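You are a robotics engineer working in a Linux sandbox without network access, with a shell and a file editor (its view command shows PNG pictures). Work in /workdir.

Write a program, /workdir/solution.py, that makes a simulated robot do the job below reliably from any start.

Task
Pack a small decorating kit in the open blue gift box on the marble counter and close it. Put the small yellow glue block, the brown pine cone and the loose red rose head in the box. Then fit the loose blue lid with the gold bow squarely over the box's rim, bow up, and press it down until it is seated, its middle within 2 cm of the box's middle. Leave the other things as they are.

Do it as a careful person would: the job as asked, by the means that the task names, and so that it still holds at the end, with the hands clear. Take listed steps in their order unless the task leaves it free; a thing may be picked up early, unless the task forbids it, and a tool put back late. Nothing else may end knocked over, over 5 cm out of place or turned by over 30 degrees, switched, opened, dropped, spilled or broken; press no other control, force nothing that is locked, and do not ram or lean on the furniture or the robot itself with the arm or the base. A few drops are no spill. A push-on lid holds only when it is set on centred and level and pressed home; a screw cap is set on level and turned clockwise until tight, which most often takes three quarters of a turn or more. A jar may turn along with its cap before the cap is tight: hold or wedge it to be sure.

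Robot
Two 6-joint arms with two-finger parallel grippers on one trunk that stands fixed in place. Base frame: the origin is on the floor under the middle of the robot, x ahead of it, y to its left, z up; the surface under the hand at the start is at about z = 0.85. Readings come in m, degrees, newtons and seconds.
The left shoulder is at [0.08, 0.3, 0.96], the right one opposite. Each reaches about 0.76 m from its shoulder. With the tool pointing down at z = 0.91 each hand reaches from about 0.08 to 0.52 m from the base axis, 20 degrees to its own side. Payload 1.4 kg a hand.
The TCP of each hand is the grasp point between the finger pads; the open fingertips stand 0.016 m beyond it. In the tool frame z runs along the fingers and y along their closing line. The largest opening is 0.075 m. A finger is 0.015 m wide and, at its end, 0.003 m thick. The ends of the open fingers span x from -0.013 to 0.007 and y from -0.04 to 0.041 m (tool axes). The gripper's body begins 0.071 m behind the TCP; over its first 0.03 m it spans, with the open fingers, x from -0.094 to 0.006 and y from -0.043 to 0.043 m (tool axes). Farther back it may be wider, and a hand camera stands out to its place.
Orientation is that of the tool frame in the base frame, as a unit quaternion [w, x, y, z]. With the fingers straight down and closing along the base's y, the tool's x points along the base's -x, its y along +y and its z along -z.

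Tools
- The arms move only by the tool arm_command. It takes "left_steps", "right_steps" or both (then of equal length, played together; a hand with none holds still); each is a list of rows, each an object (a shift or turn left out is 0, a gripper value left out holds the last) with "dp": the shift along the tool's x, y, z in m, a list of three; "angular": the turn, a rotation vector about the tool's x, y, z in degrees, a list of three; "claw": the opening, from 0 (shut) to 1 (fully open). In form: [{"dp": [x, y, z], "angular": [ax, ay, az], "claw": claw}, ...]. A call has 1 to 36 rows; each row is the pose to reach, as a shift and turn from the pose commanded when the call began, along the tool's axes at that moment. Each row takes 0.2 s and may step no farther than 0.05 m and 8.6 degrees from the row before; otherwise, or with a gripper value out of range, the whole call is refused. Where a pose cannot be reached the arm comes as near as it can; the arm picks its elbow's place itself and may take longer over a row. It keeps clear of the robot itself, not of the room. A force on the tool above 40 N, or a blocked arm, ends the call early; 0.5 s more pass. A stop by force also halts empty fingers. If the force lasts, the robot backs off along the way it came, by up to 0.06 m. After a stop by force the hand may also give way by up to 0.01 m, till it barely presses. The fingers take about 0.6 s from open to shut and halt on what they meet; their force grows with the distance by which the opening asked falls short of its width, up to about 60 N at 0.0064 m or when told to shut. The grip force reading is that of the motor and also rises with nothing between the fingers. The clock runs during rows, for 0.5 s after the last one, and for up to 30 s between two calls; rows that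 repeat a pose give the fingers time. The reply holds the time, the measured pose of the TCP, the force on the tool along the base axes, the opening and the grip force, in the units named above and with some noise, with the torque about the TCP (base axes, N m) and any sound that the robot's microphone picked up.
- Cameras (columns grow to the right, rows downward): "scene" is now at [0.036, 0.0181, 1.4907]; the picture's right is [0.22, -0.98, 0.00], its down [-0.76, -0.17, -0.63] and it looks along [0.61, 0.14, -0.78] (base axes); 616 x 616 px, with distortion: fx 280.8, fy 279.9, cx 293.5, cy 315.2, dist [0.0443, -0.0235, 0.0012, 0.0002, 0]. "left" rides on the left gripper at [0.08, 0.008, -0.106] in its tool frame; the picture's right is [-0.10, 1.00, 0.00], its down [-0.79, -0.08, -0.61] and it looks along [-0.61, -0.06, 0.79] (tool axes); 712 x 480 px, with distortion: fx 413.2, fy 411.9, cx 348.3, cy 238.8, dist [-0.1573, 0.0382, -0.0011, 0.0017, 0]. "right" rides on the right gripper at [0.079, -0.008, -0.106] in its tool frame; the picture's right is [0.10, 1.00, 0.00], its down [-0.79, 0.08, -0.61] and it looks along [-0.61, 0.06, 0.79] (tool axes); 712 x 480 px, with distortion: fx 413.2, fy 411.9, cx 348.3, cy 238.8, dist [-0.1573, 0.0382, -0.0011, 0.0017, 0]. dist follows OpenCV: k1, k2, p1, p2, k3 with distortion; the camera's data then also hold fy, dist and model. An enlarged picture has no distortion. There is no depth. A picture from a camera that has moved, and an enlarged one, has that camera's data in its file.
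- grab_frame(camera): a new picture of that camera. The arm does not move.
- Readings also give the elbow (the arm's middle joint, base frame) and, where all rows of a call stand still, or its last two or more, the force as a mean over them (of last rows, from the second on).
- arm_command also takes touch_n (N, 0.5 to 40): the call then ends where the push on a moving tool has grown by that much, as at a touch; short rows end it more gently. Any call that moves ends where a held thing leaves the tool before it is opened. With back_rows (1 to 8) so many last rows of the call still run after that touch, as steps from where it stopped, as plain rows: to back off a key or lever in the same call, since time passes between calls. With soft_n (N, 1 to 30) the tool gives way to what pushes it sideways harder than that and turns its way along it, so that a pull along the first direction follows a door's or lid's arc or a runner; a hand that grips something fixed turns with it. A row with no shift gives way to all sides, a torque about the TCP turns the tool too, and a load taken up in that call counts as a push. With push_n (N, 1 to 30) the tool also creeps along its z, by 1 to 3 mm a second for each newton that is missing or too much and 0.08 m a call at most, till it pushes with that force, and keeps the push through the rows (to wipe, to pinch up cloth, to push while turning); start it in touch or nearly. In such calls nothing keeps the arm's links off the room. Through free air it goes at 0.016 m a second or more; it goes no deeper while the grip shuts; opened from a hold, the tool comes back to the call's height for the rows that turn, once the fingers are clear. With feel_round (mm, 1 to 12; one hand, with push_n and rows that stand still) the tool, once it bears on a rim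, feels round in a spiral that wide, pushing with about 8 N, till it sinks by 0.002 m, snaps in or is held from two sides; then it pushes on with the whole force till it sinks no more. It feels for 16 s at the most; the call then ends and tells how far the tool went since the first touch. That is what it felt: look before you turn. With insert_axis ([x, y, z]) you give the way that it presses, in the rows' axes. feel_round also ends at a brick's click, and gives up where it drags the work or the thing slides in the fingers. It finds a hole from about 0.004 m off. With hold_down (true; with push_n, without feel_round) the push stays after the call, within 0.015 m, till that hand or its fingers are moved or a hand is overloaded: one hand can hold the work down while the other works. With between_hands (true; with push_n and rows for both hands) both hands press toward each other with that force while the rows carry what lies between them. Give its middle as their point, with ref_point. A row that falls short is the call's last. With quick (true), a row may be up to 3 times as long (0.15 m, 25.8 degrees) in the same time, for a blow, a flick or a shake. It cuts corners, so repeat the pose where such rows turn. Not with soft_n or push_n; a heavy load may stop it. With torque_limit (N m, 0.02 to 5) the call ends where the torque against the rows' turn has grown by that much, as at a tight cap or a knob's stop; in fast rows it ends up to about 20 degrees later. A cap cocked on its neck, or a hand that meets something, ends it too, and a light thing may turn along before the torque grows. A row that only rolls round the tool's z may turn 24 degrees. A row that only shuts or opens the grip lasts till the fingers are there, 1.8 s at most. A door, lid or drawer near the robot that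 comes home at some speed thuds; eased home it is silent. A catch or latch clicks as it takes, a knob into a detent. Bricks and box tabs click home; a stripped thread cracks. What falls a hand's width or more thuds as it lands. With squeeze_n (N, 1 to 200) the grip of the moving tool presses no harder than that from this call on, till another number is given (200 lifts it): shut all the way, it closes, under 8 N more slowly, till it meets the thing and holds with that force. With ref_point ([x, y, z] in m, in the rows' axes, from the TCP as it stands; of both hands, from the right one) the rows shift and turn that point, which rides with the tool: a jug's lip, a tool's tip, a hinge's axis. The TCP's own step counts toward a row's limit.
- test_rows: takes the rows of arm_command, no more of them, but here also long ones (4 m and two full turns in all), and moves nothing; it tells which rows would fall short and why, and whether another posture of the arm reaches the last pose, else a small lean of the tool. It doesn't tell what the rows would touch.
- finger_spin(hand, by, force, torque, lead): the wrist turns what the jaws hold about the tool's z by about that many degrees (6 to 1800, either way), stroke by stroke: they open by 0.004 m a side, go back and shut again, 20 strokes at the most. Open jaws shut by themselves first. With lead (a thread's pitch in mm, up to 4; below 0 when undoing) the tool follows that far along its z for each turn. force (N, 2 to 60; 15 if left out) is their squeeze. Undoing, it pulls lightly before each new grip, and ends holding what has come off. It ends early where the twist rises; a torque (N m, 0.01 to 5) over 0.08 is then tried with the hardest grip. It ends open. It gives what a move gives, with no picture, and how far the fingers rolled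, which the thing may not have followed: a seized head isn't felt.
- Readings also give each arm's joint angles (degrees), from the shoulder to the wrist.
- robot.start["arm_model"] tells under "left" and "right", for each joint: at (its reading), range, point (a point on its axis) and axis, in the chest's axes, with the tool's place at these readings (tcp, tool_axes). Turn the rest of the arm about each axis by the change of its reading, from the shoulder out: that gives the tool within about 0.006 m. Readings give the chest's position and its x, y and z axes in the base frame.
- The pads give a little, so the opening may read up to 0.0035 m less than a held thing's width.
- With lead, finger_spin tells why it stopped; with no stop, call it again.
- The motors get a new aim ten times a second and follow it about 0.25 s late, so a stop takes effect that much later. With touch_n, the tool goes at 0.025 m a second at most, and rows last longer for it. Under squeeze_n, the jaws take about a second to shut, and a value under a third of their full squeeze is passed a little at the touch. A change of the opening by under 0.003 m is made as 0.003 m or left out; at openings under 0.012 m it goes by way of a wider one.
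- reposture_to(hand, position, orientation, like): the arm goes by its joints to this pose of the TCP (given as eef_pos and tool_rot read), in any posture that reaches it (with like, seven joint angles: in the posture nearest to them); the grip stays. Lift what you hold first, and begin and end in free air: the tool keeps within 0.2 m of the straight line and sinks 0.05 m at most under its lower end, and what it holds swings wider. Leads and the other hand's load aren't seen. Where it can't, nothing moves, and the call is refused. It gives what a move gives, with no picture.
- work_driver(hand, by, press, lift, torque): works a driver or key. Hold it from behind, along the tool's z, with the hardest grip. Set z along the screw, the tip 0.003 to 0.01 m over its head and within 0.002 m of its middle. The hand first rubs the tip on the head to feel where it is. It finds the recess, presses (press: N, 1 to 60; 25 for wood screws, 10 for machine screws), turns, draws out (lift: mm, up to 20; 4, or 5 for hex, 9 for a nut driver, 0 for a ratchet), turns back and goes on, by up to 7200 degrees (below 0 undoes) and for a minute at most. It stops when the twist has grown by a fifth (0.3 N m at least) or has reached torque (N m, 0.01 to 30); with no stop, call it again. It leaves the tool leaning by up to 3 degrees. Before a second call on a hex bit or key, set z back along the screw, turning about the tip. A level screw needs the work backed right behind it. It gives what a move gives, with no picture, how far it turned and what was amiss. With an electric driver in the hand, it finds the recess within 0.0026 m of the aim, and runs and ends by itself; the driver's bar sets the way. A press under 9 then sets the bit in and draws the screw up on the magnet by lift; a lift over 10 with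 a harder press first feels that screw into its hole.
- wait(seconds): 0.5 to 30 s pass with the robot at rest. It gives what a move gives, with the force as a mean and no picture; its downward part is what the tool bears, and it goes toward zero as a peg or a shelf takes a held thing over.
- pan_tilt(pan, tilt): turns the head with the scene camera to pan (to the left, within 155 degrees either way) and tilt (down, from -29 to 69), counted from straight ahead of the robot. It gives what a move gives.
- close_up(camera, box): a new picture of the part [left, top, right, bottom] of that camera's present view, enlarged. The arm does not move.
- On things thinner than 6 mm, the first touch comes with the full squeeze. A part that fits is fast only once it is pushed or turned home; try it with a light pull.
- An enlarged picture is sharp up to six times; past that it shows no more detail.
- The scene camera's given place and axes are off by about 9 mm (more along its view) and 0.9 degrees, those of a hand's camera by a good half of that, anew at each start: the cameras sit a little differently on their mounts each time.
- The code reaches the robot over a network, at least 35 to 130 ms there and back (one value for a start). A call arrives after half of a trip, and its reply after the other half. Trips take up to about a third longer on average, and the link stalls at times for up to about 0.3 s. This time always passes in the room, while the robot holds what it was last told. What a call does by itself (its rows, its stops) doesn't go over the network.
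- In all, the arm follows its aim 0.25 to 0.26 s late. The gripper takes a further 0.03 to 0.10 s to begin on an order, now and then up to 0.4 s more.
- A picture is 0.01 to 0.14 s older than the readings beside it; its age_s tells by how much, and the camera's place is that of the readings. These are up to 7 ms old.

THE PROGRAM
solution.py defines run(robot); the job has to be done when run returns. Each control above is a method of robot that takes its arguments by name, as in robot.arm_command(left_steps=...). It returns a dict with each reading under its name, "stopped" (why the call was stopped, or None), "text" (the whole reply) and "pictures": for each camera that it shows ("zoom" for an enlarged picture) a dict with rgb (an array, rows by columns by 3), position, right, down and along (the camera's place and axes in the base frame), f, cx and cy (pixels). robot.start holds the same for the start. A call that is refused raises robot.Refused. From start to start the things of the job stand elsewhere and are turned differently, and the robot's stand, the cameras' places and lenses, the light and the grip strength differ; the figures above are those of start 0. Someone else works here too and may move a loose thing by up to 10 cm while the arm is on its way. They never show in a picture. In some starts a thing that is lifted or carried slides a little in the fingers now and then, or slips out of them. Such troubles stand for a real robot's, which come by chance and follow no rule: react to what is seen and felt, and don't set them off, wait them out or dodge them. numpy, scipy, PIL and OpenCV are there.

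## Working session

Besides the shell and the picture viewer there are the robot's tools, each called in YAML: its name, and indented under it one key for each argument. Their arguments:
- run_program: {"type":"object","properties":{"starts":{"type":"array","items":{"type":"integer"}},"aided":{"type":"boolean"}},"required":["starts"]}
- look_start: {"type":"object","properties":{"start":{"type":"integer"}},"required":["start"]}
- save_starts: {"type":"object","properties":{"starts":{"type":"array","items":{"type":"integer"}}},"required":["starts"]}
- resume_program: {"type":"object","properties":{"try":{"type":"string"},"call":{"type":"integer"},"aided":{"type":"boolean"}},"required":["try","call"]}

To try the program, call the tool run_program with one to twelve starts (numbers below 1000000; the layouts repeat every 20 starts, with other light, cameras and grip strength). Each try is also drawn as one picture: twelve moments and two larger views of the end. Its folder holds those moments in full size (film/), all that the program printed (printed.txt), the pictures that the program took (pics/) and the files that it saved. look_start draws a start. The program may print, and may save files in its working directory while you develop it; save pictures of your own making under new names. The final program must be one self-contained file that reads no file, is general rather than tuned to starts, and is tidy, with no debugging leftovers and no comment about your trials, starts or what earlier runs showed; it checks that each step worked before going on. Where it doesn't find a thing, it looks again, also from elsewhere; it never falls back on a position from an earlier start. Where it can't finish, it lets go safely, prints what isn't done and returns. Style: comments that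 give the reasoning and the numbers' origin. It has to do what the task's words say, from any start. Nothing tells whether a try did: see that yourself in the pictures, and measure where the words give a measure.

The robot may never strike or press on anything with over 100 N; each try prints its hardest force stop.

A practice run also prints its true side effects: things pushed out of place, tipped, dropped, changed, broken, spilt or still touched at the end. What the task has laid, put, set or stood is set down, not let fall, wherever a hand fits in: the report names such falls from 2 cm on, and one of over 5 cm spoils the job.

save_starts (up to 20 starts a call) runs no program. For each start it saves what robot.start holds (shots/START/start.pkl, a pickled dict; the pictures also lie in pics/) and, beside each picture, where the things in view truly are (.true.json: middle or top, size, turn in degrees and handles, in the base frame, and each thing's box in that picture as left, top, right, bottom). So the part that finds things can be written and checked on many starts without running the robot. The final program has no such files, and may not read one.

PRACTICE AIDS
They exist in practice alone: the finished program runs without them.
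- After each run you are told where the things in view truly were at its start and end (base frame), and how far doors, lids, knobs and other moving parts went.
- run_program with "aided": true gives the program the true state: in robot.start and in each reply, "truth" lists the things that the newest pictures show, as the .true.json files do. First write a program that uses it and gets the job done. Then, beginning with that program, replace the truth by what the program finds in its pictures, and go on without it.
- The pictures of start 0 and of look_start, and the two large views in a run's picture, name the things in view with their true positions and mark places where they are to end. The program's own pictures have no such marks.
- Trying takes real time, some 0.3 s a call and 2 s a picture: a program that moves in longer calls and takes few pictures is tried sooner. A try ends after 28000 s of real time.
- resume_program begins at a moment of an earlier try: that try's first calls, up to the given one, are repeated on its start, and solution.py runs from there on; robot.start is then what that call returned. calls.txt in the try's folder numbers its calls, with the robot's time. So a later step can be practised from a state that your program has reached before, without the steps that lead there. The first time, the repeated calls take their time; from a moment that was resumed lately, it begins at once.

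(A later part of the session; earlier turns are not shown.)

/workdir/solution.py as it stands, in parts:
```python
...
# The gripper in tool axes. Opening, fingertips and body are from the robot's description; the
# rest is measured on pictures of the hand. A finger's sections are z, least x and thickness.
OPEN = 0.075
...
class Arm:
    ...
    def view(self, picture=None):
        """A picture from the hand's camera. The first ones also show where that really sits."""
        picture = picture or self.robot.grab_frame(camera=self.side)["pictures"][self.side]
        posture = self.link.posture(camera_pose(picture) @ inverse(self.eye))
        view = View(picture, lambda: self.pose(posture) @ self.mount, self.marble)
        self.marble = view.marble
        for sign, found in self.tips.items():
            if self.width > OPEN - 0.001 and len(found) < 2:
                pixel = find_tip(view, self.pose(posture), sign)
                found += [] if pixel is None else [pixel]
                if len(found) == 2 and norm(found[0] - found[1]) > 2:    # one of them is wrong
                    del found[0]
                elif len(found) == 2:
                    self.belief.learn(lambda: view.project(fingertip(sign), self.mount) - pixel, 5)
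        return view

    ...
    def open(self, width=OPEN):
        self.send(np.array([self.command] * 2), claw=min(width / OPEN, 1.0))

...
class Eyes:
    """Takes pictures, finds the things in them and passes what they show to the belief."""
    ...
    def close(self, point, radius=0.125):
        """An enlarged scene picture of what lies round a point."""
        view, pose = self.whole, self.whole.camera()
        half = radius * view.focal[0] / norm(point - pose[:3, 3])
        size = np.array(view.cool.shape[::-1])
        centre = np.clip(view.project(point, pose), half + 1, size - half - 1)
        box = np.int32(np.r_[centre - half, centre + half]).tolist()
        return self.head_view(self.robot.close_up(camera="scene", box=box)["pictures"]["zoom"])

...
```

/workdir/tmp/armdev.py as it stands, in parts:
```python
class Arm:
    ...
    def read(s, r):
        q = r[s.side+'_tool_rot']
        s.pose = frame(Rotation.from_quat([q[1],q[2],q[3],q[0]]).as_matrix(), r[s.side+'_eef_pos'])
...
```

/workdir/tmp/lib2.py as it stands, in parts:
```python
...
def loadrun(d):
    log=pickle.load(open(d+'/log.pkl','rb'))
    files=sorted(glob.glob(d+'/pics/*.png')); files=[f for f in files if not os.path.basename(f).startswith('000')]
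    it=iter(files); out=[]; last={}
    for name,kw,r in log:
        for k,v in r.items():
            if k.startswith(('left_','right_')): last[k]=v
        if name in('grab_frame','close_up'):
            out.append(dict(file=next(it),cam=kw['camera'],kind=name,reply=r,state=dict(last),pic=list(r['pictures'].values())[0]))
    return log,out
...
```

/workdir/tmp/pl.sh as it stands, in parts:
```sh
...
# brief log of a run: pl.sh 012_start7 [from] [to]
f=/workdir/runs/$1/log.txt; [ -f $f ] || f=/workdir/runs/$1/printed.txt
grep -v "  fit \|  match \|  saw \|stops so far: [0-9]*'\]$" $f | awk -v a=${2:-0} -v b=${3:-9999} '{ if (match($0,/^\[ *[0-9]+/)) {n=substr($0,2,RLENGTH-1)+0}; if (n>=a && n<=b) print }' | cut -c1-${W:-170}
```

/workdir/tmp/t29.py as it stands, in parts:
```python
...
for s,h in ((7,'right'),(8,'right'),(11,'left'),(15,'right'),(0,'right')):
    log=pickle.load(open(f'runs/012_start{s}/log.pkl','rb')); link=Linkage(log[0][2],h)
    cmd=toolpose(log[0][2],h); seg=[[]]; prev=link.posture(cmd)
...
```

View /workdir/tmp/m.png

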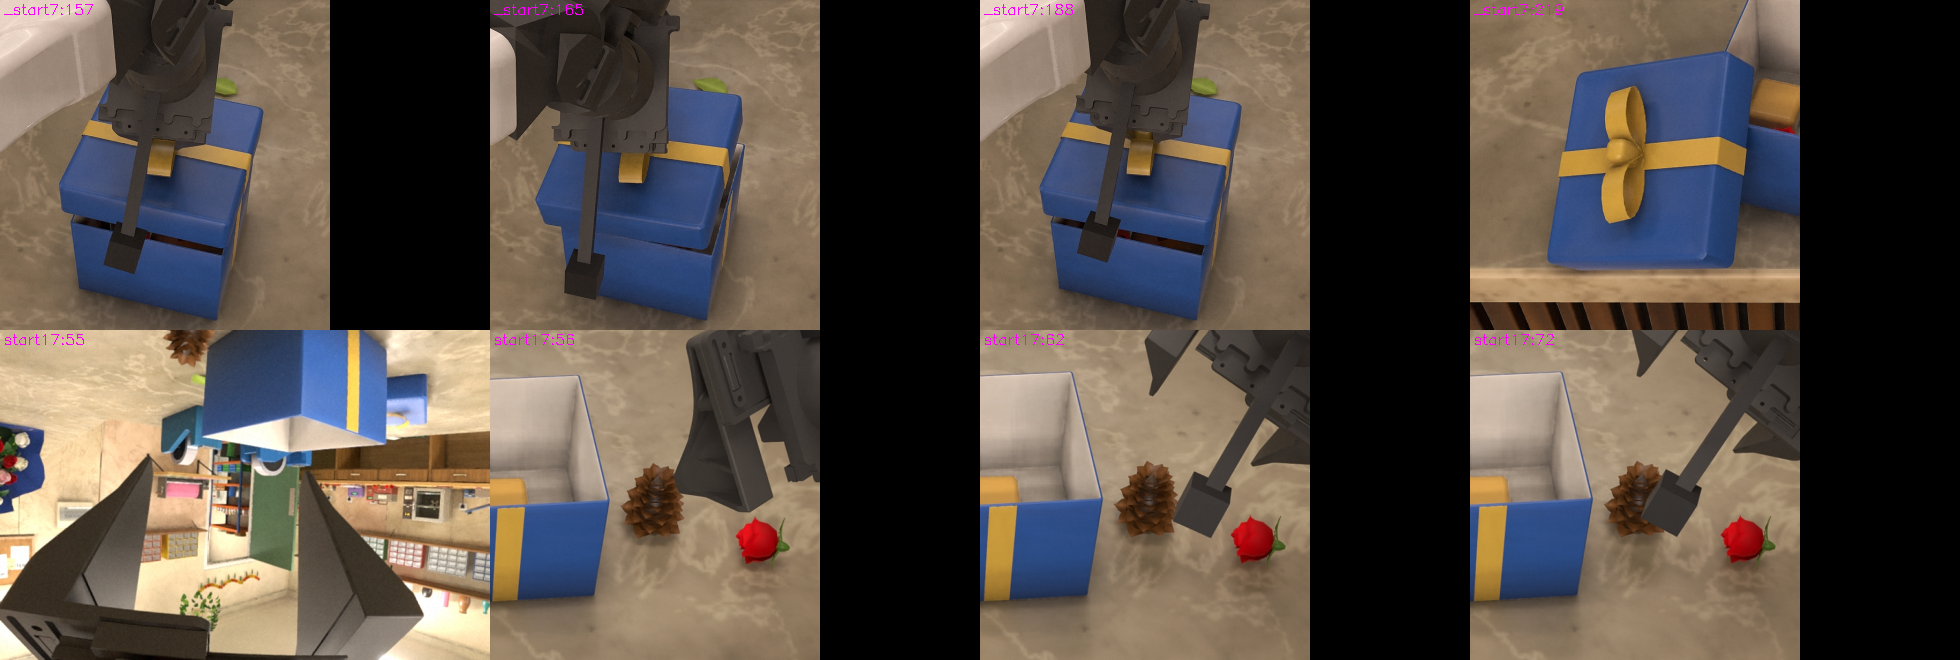

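```bash
cd /workdir; mkdir -p tmp/cases; cat > tmp/replay.py <<'E'
# replay.py RUN : runs that run's solution on its logged replies; dumps every Eyes.layer case
import sys,os,pickle,glob,numpy as np
from PIL import Image
run=sys.argv[1]; d='/workdir/runs/'+run; log=pickle.load(open(d+'/log.pkl','rb'))
files=[f for f in sorted(glob.glob(d+'/pics/*.png')) if not os.path.basename(f).startswith('000')]
os.makedirs('/workdir/tmp/rp',exist_ok=True); os.chdir('/workdir/tmp/rp')
rgb=lambda f:np.array(Image.open(f).convert('RGB'))
class R:
    class Refused(Exception): pass
    n=0; it=iter(files)
    start=log[0][2]
    for k,p in start['pictures'].items(): p['rgb']=rgb(f'{d}/pics/000_{k}.png'); p['file']=f'{d}/pics/000_{k}.png'
    def __getattr__(s,name):
        def call(**kw):
            R.n+=1; nm,_,r=log[R.n]; assert nm==name,(R.n,nm,name)
            if name in('grab_frame','close_up'):
                f=next(R.it)
                for p in r['pictures'].values(): p['rgb']=rgb(f); p['file']=f
            return r
        return call
G={}; exec(open(d+'/solution.py').read(),G); cases=[]
vi=G['View'].__init__
def init(s,p,*a): s.picture={k:v for k,v in p.items() if k!='rgb'}; s.n=R.n; s.truth={t['name']:t for t in log[R.n][2].get('truth') or []}; vi(s,p,*a)
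G['View'].__init__=init
ly=G['Eyes'].layer
def layer(s,view,thing,anywhere=False):
    out=ly(s,view,thing,anywhere)
    if not anywhere and not(cases and cases[-1]['n']==view.n and cases[-1]['name']==thing.name):
        cases.append(dict(run=run,n=view.n,pic=view.picture,cam=view.pose,marble=view.marble,hidden=np.packbits(view.hidden>0),name=thing.name,shape=type(thing.shape).__name__,pose=thing.pose,held=bool(thing.holder),
          truth=view.truth,all=dict(G['DEV']['log'].truth),box=None if s.box.anchor is None else s.box.pose))
    return out
G['Eyes'].layer=layer
try: G['run'](R())
except Exception as e: print('ended',R.n,repr(e)[:200])
pickle.dump(cases,open(f'/workdir/tmp/cases/{run}.pkl','wb')); print(run,len(cases),'cases',R.n,'of',len(log))
E
(for s in 15 0 17; do python tmp/replay.py 015_start$s; done > tmp/o1.txt 2>&1 &) ; (for s in 7 8; do python tmp/replay.py 015_start$s; done > tmp/o2.txt 2>&1 &); grep -v "TRUE" runs/015_start4/log.txt | tail -4 | cut -c1-160; for s in 4 15; do grep -B9 "does not get down" runs/015_start$s/log.txt | grep -v "match\|  fit" | cut -c1-160; done; grep -B7 "rose head is not seen" runs/015_start15/log.txt | cut -c1-160
```

```text
[154 sz]   fit lid 0.81 96
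[154 sz]   saw lid [482.5 363.3 850. ] -26.5 moved [-0.9  0.2  0. ] miss [-0.  -0.2 -0.1 -0.  -0.   0.4]
[157 sz]   width 16.8 55.4
[160 sz]   fit lid 1.0 35
[ 67 sz]   saw gift box [561.7   1.5 850. ] 41.9 moved [ 0.1 -0.1  0. ] miss [ 0.1 -0.1 -0.1 -0.2 -0.6 -0.5]
[ 67 sz]     TRUE gift box ([0.557, 0.005, 0.899], 43.0, 0, [0.85, 0.947]) est-true [ 4.7 -3.5 -0.7]
[ 68 sz]   err [ 0.   1.8  4.5  6.3 -5.5  4.3]
[ 69 sz]   err [-2.1 -1.1 -0.7 -4.8  4.9 -1.5] [-8.8, -4.4, -2.2] 38.0
[ 70 sz]   err [-2.4 -2.  -1.5 -5.6 11.1 -0.4] [1.0, 0.9, 1.7] 38.0
[ 71 sz]   err [-0.7 -0.1 -2.6  4.1  2.8  0.3] [-5.4, -3.5, -0.1] 36.0
[ 72 sz]   err [ -3.5  -2.8 -10.3 -15.9  23.6  -0.5] [-7.8, -6.2, 0.5] 35.7
[ 72 sz] MISHAP the hand does not get down into the box
[ 89 sz]   saw gift box [628.4 -58.9 850. ] 0.2 moved [0.  0.1 0. ] miss [ 0.2  0.1 -0.   0.5  0.2  0.1]
[ 89 sz]     TRUE gift box ([0.632, -0.056, 0.899], 0.0, 0, [0.85, 0.947]) est-true [-3.6 -2.9 -0.7]
[ 90 sz]   err [-0.   0.1 -1.5 -0.7 -0.5  0.7]
[ 91 sz]   err [-0.1 -0.1 -1.1  2.1  3.   2.8] [-6.3, -4.7, -1.1] 35.0
[ 92 sz]   err [-0.3 -0.7 -1.4 -4.6  2.1  0.1] [-11.4, -4.7, -1.7] 35.0
[ 93 sz]   err [-1.2 -0.6 -3.8 -5.1 11.5  1.9] [-6.4, -3.4, -0.9] 33.6
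[ 94 sz]   err [ -2.2  -0.8 -10.   -2.8  21.1  -2.1] [-8.4, -4.3, 0.3] 33.2
[ 94 sz] MISHAP the hand does not get down into the box
[129 sz]   saw rose head [ 451.  -257.3  850. ] 0.0 moved [-0.2  1.3  0. ] miss [ 2.1 -0.3  0. ]
[129 sz]   match rose head [(0.4, np.float32(0.79))]
[129 sz]   saw rose head [ 451.1 -257.6  850. ] 0.0 moved [ 0.1 -0.3  0. ] miss [ 0.3 -0.2  0. ]
[129 sz]     TRUE rose head ([0.449, -0.253, 0.867], -8.0, 0, [0.85, 0.885]) est-true [ 2.1 -4.6  0. ]
[132 sz]   match rose head [(0.0, 0.0)]
[132 sz]   match rose head [(0.4, np.float32(1.0))]
[132 sz]     TRUE rose head ([0.449, -0.253, 0.867], -8.0, 0, [0.85, 0.885]) est-true [ 2.1 -4.6  0. ]
[132 sz] MISHAP the rose head is not seen where it was
--
[138 sz]   match rose head [(0.45, np.float32(0.75))]
[138 sz]   saw rose head [ 451.  -257.7  850. ] 0.0 moved [-0.1  0.2  0. ] miss [ 1.  -0.5  0. ]
[138 sz]   match rose head [(0.5, np.float32(1.0))]
[138 sz]     TRUE rose head ([0.449, -0.253, 0.867], -8.0, 0, [0.85, 0.885]) est-true [ 2.  -4.7  0. ]
[141 sz]   match rose head [(0.0, 0.0)]
[141 sz]   match rose head [(0.47, np.float32(1.0))]
[141 sz]     TRUE rose head ([0.449, -0.253, 0.867], -8.0, 0, [0.85, 0.885]) est-true [ 2.  -4.7  0. ]
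[141 sz] MISHAP the rose head is not seen where it was
```

```bash
cd /workdir && ls && ls tmp/cases; tail -5 tmp/o1.txt tmp/o2.txt; ps aux | grep replay | head; wc -l src/*
```

```text
__pycache__
build.sh
m0.png
m12.png
m18.png
m6.png
mont.py
old
pics
runs
shots
solution.py
src
start0
tmp
agent     4721  0.0  0.0   4320  2616 ?        S    10:03   0:00 grep replay
  186 src/a_head.py
  114 src/b_kin.py
  178 src/c_things.py
  211 src/d_vis.py
   44 src/dev_log.py
  188 src/e_arm.py
  331 src/f_plan.py
  186 src/g_eyes.py
  389 src/h_job.py
   14 src/run.py
 1841 totaltail: option used in invalid context -- 5
```

```bash
cd /workdir && cat src/a_head.py src/b_kin.py src/c_things.py
```

```text
"""Packs the glue block, the pine cone and the rose head into the gift box and fits its lid.

The joints are soft and their readings are some degrees off, while the lid has only 1.5 mm of
play on the box. So one Kalman filter estimates the cameras' mounts, the joints' offsets and the
things' places from every picture, and all moves are planned on that estimate against a model of
the hand. Units are metres, radians and newtons; a pose is a 4 x 4 matrix.
"""
from functools import partial
from itertools import permutations, product

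import cv2
import numpy as np
from scipy.spatial.transform import Rotation

TABLE = 0.85                             # height of the counter, as given with the robot
UP = np.array([0.0, 0.0, 1.0])
SIDES = np.array([[1.0, 0, 0], [0, 1, 0], [-1, 0, 0], [0, -1, 0]])
DOWN_TOOL = np.diag([-1.0, 1.0, -1.0])   # fingers straight down, closing along y
DEGREE = np.pi / 180


# ---------------------------------------------------------------- poses and numerics

def turn(axis, angle):
    """Rotation matrices about a coordinate axis (0, 1 or 2), for one angle or many."""
    angle = np.asarray(angle, float)
    i, j = (axis + 1) % 3, (axis + 2) % 3
    out = np.zeros(angle.shape + (3, 3))
    out[..., axis, axis] = 1.0
    out[..., i, i] = out[..., j, j] = np.cos(angle)
    out[..., j, i] = np.sin(angle)
    out[..., i, j] = -np.sin(angle)
    return out


def frame(rot=np.eye(3), pos=(0, 0, 0)):
    """Poses from rotations and positions (one or many of either)."""
    rot, pos = np.asarray(rot, float), np.asarray(pos, float)
    out = np.zeros(np.broadcast_shapes(rot.shape[:-2], pos.shape[:-1]) + (4, 4))
    out[..., :3, :3] = rot
    out[..., :3, 3] = pos
    out[..., 3, 3] = 1.0
    return out


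def vectors(*parts):
    return np.stack(np.broadcast_arrays(*parts), -1).astype(float)


def standing(x, y, yaw, height=TABLE):
    return frame(turn(2, yaw), vectors(x, y, height))


def inverse(pose):
    rot = np.swapaxes(pose[..., :3, :3], -1, -2)
    return frame(rot, -(rot @ pose[..., :3, 3:])[..., 0])


def carry(pose, points):
    """Points (n x 3) of a pose's own frame, in the outer frame; for one pose or many."""
    return np.asarray(points) @ np.swapaxes(pose[..., :3, :3], -1, -2) + pose[..., None, :3, 3]


def shifted(pose, shift):
    return frame(pose[..., :3, :3], pose[..., :3, 3] + shift)


def nudged(pose, step):
    """The pose shifted by step[:3] and turned about its own origin by step[3:] (outer axes)."""
    step = np.asarray(step, float)
    rot = Rotation.from_rotvec(step[..., 3:].reshape(-1, 3)).as_matrix()
    return frame(rot.reshape(step.shape[:-1] + (3, 3)) @ pose[..., :3, :3],
                 pose[..., :3, 3] + step[..., :3])


def difference(goal, pose):
    """The step for which nudged(pose, step) is the goal."""
    rot = Rotation.from_matrix(goal[..., :3, :3] @ np.swapaxes(pose[..., :3, :3], -1, -2))
    return np.concatenate([goal[..., :3, 3] - pose[..., :3, 3], rot.as_rotvec()], -1)


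def between(first, last, count=8):
    """A straight way of poses."""
    return nudged(first, np.linspace(0, 1, count)[:, None] * difference(last, first))


def yaw_of(pose):
    return np.arctan2(pose[1, 0], pose[0, 0])


def tilt_of(pose):
    return np.arccos(np.clip(pose[..., 2, 2], -1, 1))


def wrapped(angle, period):
    return (angle + period / 2) % period - period / 2


def norm(vector):
    return np.linalg.norm(vector, axis=-1)


def ramp(value, low, high):
    return np.clip((value - low) / (high - low), 0, 1)


def jacobian(function, size, step=1e-5):
    """A function's value and slope at zero."""
    value = function(np.zeros(size))
    return value, np.stack([(function(step * unit) - value) / step for unit in np.eye(size)], -1)


def cheapest(cost, ranges, rounds):
    """Minimises a cost over ranges by differential evolution; gives the values and their cost.

    The cost takes one array of samples for each range.
    """
    random = np.random.default_rng(0)
    low, high = np.array(ranges, float).T
    samples = random.uniform(low, high, (15 * rounds, len(low)))
    costs = cost(*samples.T)
    for k in range(rounds):
        order = np.argsort(costs)[:int(120 - 85 * k / rounds)]
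        samples, costs = samples[order], costs[order]
        leader, first, second = (samples[random.integers(count, size=len(samples))]
                                 for count in (len(samples) // 5, len(samples), len(samples)))
        step = (leader - samples + first - second) * random.uniform(0.3, 0.9, (len(samples), 1))
        trials = np.clip(samples + step * (random.random(step.shape) < 0.8), low, high)
        trial_costs = cost(*trials.T)
        better = trial_costs < costs
        samples[better], costs[better] = trials[better], trial_costs[better]
    return samples[costs.argmin()], costs.min()


def cheapest_of_three(cost, ranges, rounds, index):
    """The same for a cost with several valleys along one range, which is searched in thirds."""
    ends = np.linspace(*ranges[index], 4)
    return min((cheapest(cost, ranges[:index] + [third] + ranges[index + 1:], rounds)
                for third in zip(ends, ends[1:])), key=lambda found: found[1])


class Belief:
    """A Kalman filter over named groups of corrections."""

    def __init__(self):
        self.mean, self.cov, self.slots = np.zeros(0), np.zeros((0, 0)), {}

    def __getitem__(self, name):
        return self.mean[self.slots[name]]

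    def reset(self, name, spread):
        """Starts a group anew at zero, independent of all the others."""
        if name not in self.slots:
            self.slots[name] = slice(len(self.mean), len(self.mean) + len(spread))
            self.mean, self.cov = (np.pad(a, (0, len(spread))) for a in (self.mean, self.cov))
        slot = self.slots[name]
        self.mean[slot] = self.cov[slot] = self.cov[:, slot] = 0
        self.loosen(name, spread)

    def loosen(self, name, spread):
        self.cov[self.slots[name], self.slots[name]] += np.diag(np.square(spread))

    def learn(self, miss, limit=np.inf):
        """Takes in a measurement; `miss` gives its error under the belief, in its own spreads.

        One that lies more than `limit` spreads from what is expected is refused (False).
        """
        prior = self.mean

        def miss_at(mean):
            self.mean = mean
            return miss()

        mean = prior
        for _ in range(3):
            value, slope = jacobian(lambda step: miss_at(mean + step), len(mean))
            surprise = slope @ (mean - prior) - value
            weight = np.linalg.inv(slope @ self.cov @ slope.T + np.eye(len(value)))
            gain = self.cov @ slope.T @ weight
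            mean = prior + gain @ surprise
        if surprise @ weight @ surprise > limit ** 2:
            self.mean = prior
            return False
        keep = np.eye(len(mean)) - gain @ slope
        self.mean, self.cov = mean, keep @ self.cov @ keep.T + gain @ gain.T
        return True


# ---------------------------------------------------------------- the arm's geometry

class Linkage:
    """Closed-form kinematics of one arm, with the lengths taken from the robot's arm model.

    The arm is a turntable, three parallel pitch joints and a two-joint wrist. A posture holds
    their angles: azimuth, upper arm from upright, elbow's bend, wrist's pitch, swing and roll.
    """

    def __init__(self, start, side):
        model = start["arm_model"][side]
        point, axis = np.array(model["point"]), np.array(model["axis"])
        at, self.range = np.radians(model["at"]), np.radians(model["range"])
        self.base = np.array(start["chest position"]) + [point[0, 0], point[0, 1], point[1, 2]]
        self.offset = norm(point[1, :2] - point[0, :2])
        self.upper, self.fore = norm(point[3] - point[1]), norm(point[4] - point[3])
        bend = np.arccos((point[3] - point[1]) @ (point[4] - point[3]) / self.upper / self.fore)
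        self.straight = at[3] - bend              # the elbow's reading when it is stretched
        wrist = point[6] + axis[6] * ((point[5] - point[6]) @ axis[6])
        self.neck = norm(wrist - point[4])
        self.wrist = np.array(model["tool_axes"]) @ (wrist - model["tcp"]) * [1, 0, 1]

    def posture(self, pose):
        """Postures for tool poses; beyond the reach the elbow's bend comes out negative."""
        rot = pose[..., :3, :3]
        wrist = pose[..., :3, 3] + rot @ self.wrist - self.base
        azimuth = np.arctan2(wrist[..., 1], wrist[..., 0])
        local = turn(2, -azimuth) @ rot @ DOWN_TOOL
        lean = -np.arctan2(local[..., 0, 2], local[..., 2, 2])
        swing = -np.arcsin(np.clip(local[..., 1, 2], -1, 1))
        roll = np.arctan2(local[..., 1, 0], local[..., 1, 1])
        out = norm(wrist[..., :2]) - self.offset - self.neck * np.sin(lean)
        up = wrist[..., 2] + self.neck * np.cos(lean)
        cosine = (out**2 + up**2 - self.upper**2 - self.fore**2) / (2 * self.upper * self.fore)
        bend = np.arccos(np.clip(cosine, -1, 1))
        upper = np.arctan2(out, up) - np.arctan2(self.fore * np.sin(bend),
                                                 self.upper + self.fore * np.cos(bend))
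        return vectors(azimuth, upper, bend - np.arccosh(np.maximum(cosine, 1)),
                       np.pi - lean - upper - bend, swing, roll)

    def room(self, posture):
        """How far the tool may stray before the arm is stretched or a joint at its end."""
        _, _, bend, pitch, swing, roll = np.moveaxis(posture, -1, 0)
        reach = np.sign(bend) * (self.upper + self.fore) * (1 - np.cos(bend / 2))
        # The swing stays 15 degrees short of its end, where two joints of the wrist line up.
        spare = np.min([self.range[3, 1] - self.straight - bend, self.range[6, 1] - abs(roll),
                        self.range[4, 1] - abs(pitch - self.straight),
                        self.range[5, 1] - 105 * DEGREE - abs(swing)], axis=0)
        return np.minimum(reach, 0.15 * spare)    # the hand is about 0.15 m long

    def joints(self, posture):
        """Places of the shoulder, the elbow, the wrist's pitch joint and the wrist's centre."""
        azimuth, slopes = posture[..., :1], np.cumsum(posture[..., 1:4], -1)
        lengths = np.array([self.upper, self.fore, self.neck])
        out = np.cumsum(np.insert(lengths * np.sin(slopes), 0, self.offset, -1), -1)
        up = np.cumsum(np.insert(lengths * np.cos(slopes), 0, 0, -1), -1)
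        return self.base + vectors(out * np.cos(azimuth), out * np.sin(azimuth), up)

    def pose(self, posture):
        azimuth, upper, bend, pitch, swing, roll = np.moveaxis(posture, -1, 0)
        rot = (turn(2, azimuth) @ turn(1, upper + bend + pitch - np.pi) @ turn(0, swing)
               @ turn(2, roll) @ DOWN_TOOL)
        return frame(rot, self.joints(posture)[..., 3, :] - rot @ self.wrist)

    def bearing(self, point):
        """The azimuth of a point, seen from the arm's base."""
        return np.arctan2(point[..., 1] - self.base[1], point[..., 0] - self.base[0])


def pointing(heading, pitch, bank=0.0):
    """Tool axes that close square to a heading and pitch the fingers forward along it.

    `bank` tips the closing line out of the level.
    """
    return turn(2, heading) @ turn(0, bank) @ turn(1, -np.asarray(pitch)) @ DOWN_TOOL


def block(xs, ys, zs):
    """The eight corners of a cuboid."""
    return np.array(list(product(xs, ys, zs)), float)


# The gripper in tool axes. Opening, fingertips and body are from the robot's description; the
# rest is measured on pictures of the hand. A finger's sections are z, least x and thickness.
OPEN = 0.075
FINGER = np.array([[0.016, -0.008, 0.003], [0.0, -0.015, 0.006], [-0.02, -0.028, 0.012],
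                   [-0.04, -0.048, 0.018], [-0.054, -0.09, 0.023], [-0.07, -0.094, 0.023]])
BODY = block((-0.096, 0.008), (-0.045, 0.045), (-0.092, -0.068))
MOTOR = block((-0.074, -0.014), (-0.03, 0.03), (-0.2, -0.092))
STALK = block((-0.014, 0.075), (-0.013, 0.013), (-0.122, -0.108))
CAMERA = carry(frame(turn(1, -38 * DEGREE), (0.088, 0, -0.116)),
               block((-0.015, 0.015), (-0.022, 0.022), (-0.015, 0.015)))
LINK_RADIUS = 0.05


def finger_pieces(width):
    """Both fingers at an opening, as convex pieces of eight corners."""
    return [np.array([[x, sign * (width / 2 + y), z] for z, least, thick in FINGER[k:k + 2]
                      for x in (least, 0.006) for y in (0, thick)])
            for sign in (-1, 1) for k in range(len(FINGER) - 1)]


def wire(pieces, spacing):
    """Points along the edges of pieces of eight corners, thinned out where they crowd."""
    points = np.concatenate([
        np.linspace(piece[k], piece[k | bit], int(norm(piece[k] - piece[k | bit]) / spacing) + 2)
        for piece in pieces for k in range(8) for bit in (1, 2, 4) if not k & bit])
    kept = []
    for point in points:
        if not kept or norm(np.array(kept) - point).min() > 0.003:
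            kept.append(point)
    return np.array(kept)


# ---------------------------------------------------------------- the things

# All sizes are measured on calibrated pictures. A thing's origin is the middle of its foot.
BOX_HALF, BOX_WALL, BOX_HIGH, BOX_FLOOR = 0.0654, 0.00135, 0.0966, 0.004
LID_HALF, LID_HIGH, LID_BEVEL, LID_CORNER = 0.0695, 0.0296, 0.0016, 0.0044
LID_SEAT = 0.071                              # height of the seated lid's foot
RIBBON_HALF, RIBBON_TOP = 0.0091, 0.0303     # the lid's ribbon runs along the lid's x
BOW_SKEW = 9 * DEGREE                        # the loops do not lie quite square to the ribbon
BOW = carry(frame(turn(2, BOW_SKEW)), block((-0.01, 0.01), (-0.042, 0.042), (LID_HIGH, 0.052)))


def rings(*sections):
    """Points on a round body, from its heights and radii."""
    angles = np.arange(12) * np.pi / 6
    return np.concatenate([vectors(r * np.cos(angles), r * np.sin(angles), z) for z, r in sections])


class Shape:
    """How a thing looks as it lies in one way."""

    period = 0.0      # it looks the same after this turn; 0 if round
    edges = None      # for the exact fit of its pose
    on_box = BOX_FLOOR      # the height at which it comes to rest if it falls over the box

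    def patches(self, eye):
        """Convex pieces that show the thing's colour to an eye, and pieces that interrupt it."""
        return [self.hull], []


class Glue(Shape):
    name, colour, period = "glue block", "yellow", np.pi / 2
    half, high, corner = (0.02, 0.02), 0.022, 0.004
    # The hull is the outline that a camera sees, the bulk is what must be kept clear.
    hull = bulk = np.r_[block((-0.02, 0.02), (-0.017, 0.017), (0.003, 0.019)),
                        block((-0.017, 0.017), (-0.02, 0.02), (0.003, 0.019)),
                        block((-0.017, 0.017), (-0.017, 0.017), (0, 0.022))]
    # Its width between the fingers, the height of the grip, the most bank of the closing line,
    # the tilt from which it rights itself when let go, and the squeeze.
    width, waist, bank, lean, squeeze = 0.04, 0.013, 5 * DEGREE, 12 * DEGREE, 10.0


class GlueOnEdge(Glue):
    period, half, high, width, waist = np.pi, (0.02, 0.011), 0.04, 0.022, 0.022
    hull = bulk = carry(frame(turn(0, np.pi / 2), (0, 0.011, 0.02)), Glue.hull)


class Cone(Shape):
    name, colour = "pine cone", "brown"
    half, high, corner = (0.022, 0.022), 0.056, 0.022
    hull = rings((0.002, 0.013), (0.014, 0.02), (0.03, 0.018), (0.046, 0.011), (0.056, 0.003))
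    bulk = rings((0.002, 0.02), (0.03, 0.022), (0.056, 0.012))
    width, waist, bank, lean, squeeze = 0.042, 0.024, 10 * DEGREE, 6 * DEGREE, 10.0


class LyingCone(Cone):
    """On its side, with the origin under its thickest part; the taper tips it by 12 degrees."""

    period, half, high = 2 * np.pi, (0.036, 0.022), 0.034
    hull, bulk = (carry(frame(turn(1, 102 * DEGREE), (-0.02, 0, 0.021)), points)
                  for points in (Cone.hull, Cone.bulk))
    waist, bank, lean = 0.016, 20 * DEGREE, 20 * DEGREE


class Rose(Shape):
    name, colour = "rose head", "red"
    half, high, corner = (0.02, 0.02), 0.034, 0.02      # with its sepals
    hull = rings((0.003, 0.005), (0.008, 0.011), (0.017, 0.014), (0.026, 0.011), (0.031, 0.005))
    bulk = rings((0.003, 0.015), (0.017, 0.02), (0.034, 0.015))
    # Petals bruise; 2 N is still many times its weight.
    width, waist, bank, lean, squeeze = 0.034, 0.017, 15 * DEGREE, 20 * DEGREE, 2.0


def along(first, last, inward, count):
    """Samples of a straight edge: rows of point, direction and way to the blue side."""
    points = first + np.linspace(0.05, 0.95, count)[:, None] * (last - first)
    return np.c_[points, np.tile(np.r_[(last - first) / norm(last - first), inward], (count, 1))]


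class Box(Shape):
    name, colour, period = "gift box", "blue", np.pi / 2
    half, high, corner = (BOX_HALF, BOX_HALF), BOX_HIGH, 0.0
    hull = block((-BOX_HALF, BOX_HALF), (-BOX_HALF, BOX_HALF), (0, BOX_HIGH))

    def patches(self, eye):
        return [self.hull[self.hull @ out > 0] for out in SIDES if eye @ out > BOX_HALF], []

    def edges(self, eye):
        """The edges where the box's blue ends, seen from an eye in the box's frame.

        A far wall shows only its thin blue rim; it is marked by having no blue side.
        """
        facing = SIDES @ eye > BOX_HALF
        rows, top = [], BOX_HIGH * UP
        for k, out in enumerate(SIDES):
            side = SIDES[(k + 1) % 4]
            left, right = BOX_HALF * (out - side), BOX_HALF * (out + side)
            if facing[k]:
                inner = 1 - BOX_WALL / BOX_HALF
                rows.append(along(inner * left + top, inner * right + top, out - UP, 30))
                rows.append(along(left, right, UP, 16))
            else:
                rows.append(along(left + top, right + top, 0 * out, 30))
            if facing[k] != facing[(k + 1) % 4]:
                rows.append(along(right, right + top, -(out + side), 18))
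        return np.concatenate(rows)


class Lid(Shape):
    name, colour, period = "lid", "blue", np.pi
    half, high, corner = (LID_HALF, LID_HALF), LID_HIGH, LID_CORNER
    hull = block((-LID_HALF, LID_HALF), (-LID_HALF, LID_HALF), (0, LID_HIGH))
    bulk, squeeze, on_box = wire([hull], 0.02), 50.0, (LID_SEAT + BOX_HIGH) / 2

    def patches(self, eye):
        return [self.hull], [block((-LID_HALF, LID_HALF), (-RIBBON_HALF, RIBBON_HALF), [LID_HIGH]),
                             BOW]

    def edges(self, eye):
        """The same as for the box; the lid's top and corners are bevelled."""
        facing = SIDES @ eye > LID_HALF
        rows, core = [], LID_HALF - LID_BEVEL
        for k, out in enumerate(SIDES):
            side = SIDES[(k + 1) % 4]
            if facing[k]:
                middle, inward = LID_HALF * out, UP
            elif (eye - core * out - LID_HIGH * UP) @ (out + UP) > 0:
                middle, inward = LID_HALF * out + (LID_HIGH - LID_BEVEL) * UP, UP - out
            else:
                middle, inward = core * out + LID_HIGH * UP, -out
            edge = along(middle - core * side, middle + core * side, inward, 30)
            rows.append(edge[abs(edge[:, 1]) > RIBBON_HALF + 0.003])
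            if facing[k] != facing[(k + 1) % 4]:
                near, far = (out, side) if facing[k] else (side, out)
                if (eye - LID_HALF * near - core * far) @ (near + far) > 0:
                    near, far = far, near
                corner = LID_HALF * near + (LID_HALF - LID_CORNER) * far
                rows.append(along(corner, corner + (LID_HIGH - LID_BEVEL) * UP, -(out + side), 6))
        if eye[2] > 2 * LID_HIGH:
            for end, out in product(SIDES[::2], SIDES[1::2]):
                start = RIBBON_HALF * out + RIBBON_TOP * UP
                rows.append(along(start + 0.02 * end, start + core * end, out, 8))
        return np.concatenate(rows)


class Thing:
    """The estimate of where a thing is. It also has the attributes of its present shape."""

    def __init__(self, belief, *shapes):
        self.belief, self.shapes, self.shape = belief, shapes, shapes[0]
        self.anchor, self.holder, self.packed = None, None, False

    def __getattr__(self, name):
        return getattr(self.shape, name)

    @property
    def pose(self):
        pose = nudged(self.anchor, self.belief[self.name])
        return self.holder.tool @ pose if self.holder else pose

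    @property
    def middle(self):
        return self.pose[:3, 3] + self.high / 2 * self.pose[:3, 2]

    def contains(self, point):
        """Whether a point lies within the thing's outline, seen from above."""
        return bool(np.all(abs(carry(inverse(self.pose), [point])[0, :2]) < self.half))

    def stand(self, pose, spread=0.05, height=TABLE):
        """Starts the estimate anew, with the thing standing level near a pose."""
        self.anchor, self.holder = standing(*pose[:2, 3], yaw_of(pose), height), None
        self.belief.reset(self.name, [spread, spread, 0, 0, 0, 20 * spread])

    def free(self, pose, spread, holder=None):
        """The same for a thing that may lie anyhow, or that rides in a hand."""
        self.anchor, self.holder = inverse(holder.tool) @ pose if holder else pose, holder
        self.belief.reset(self.name, np.repeat([spread, 20 * spread], 3))
```

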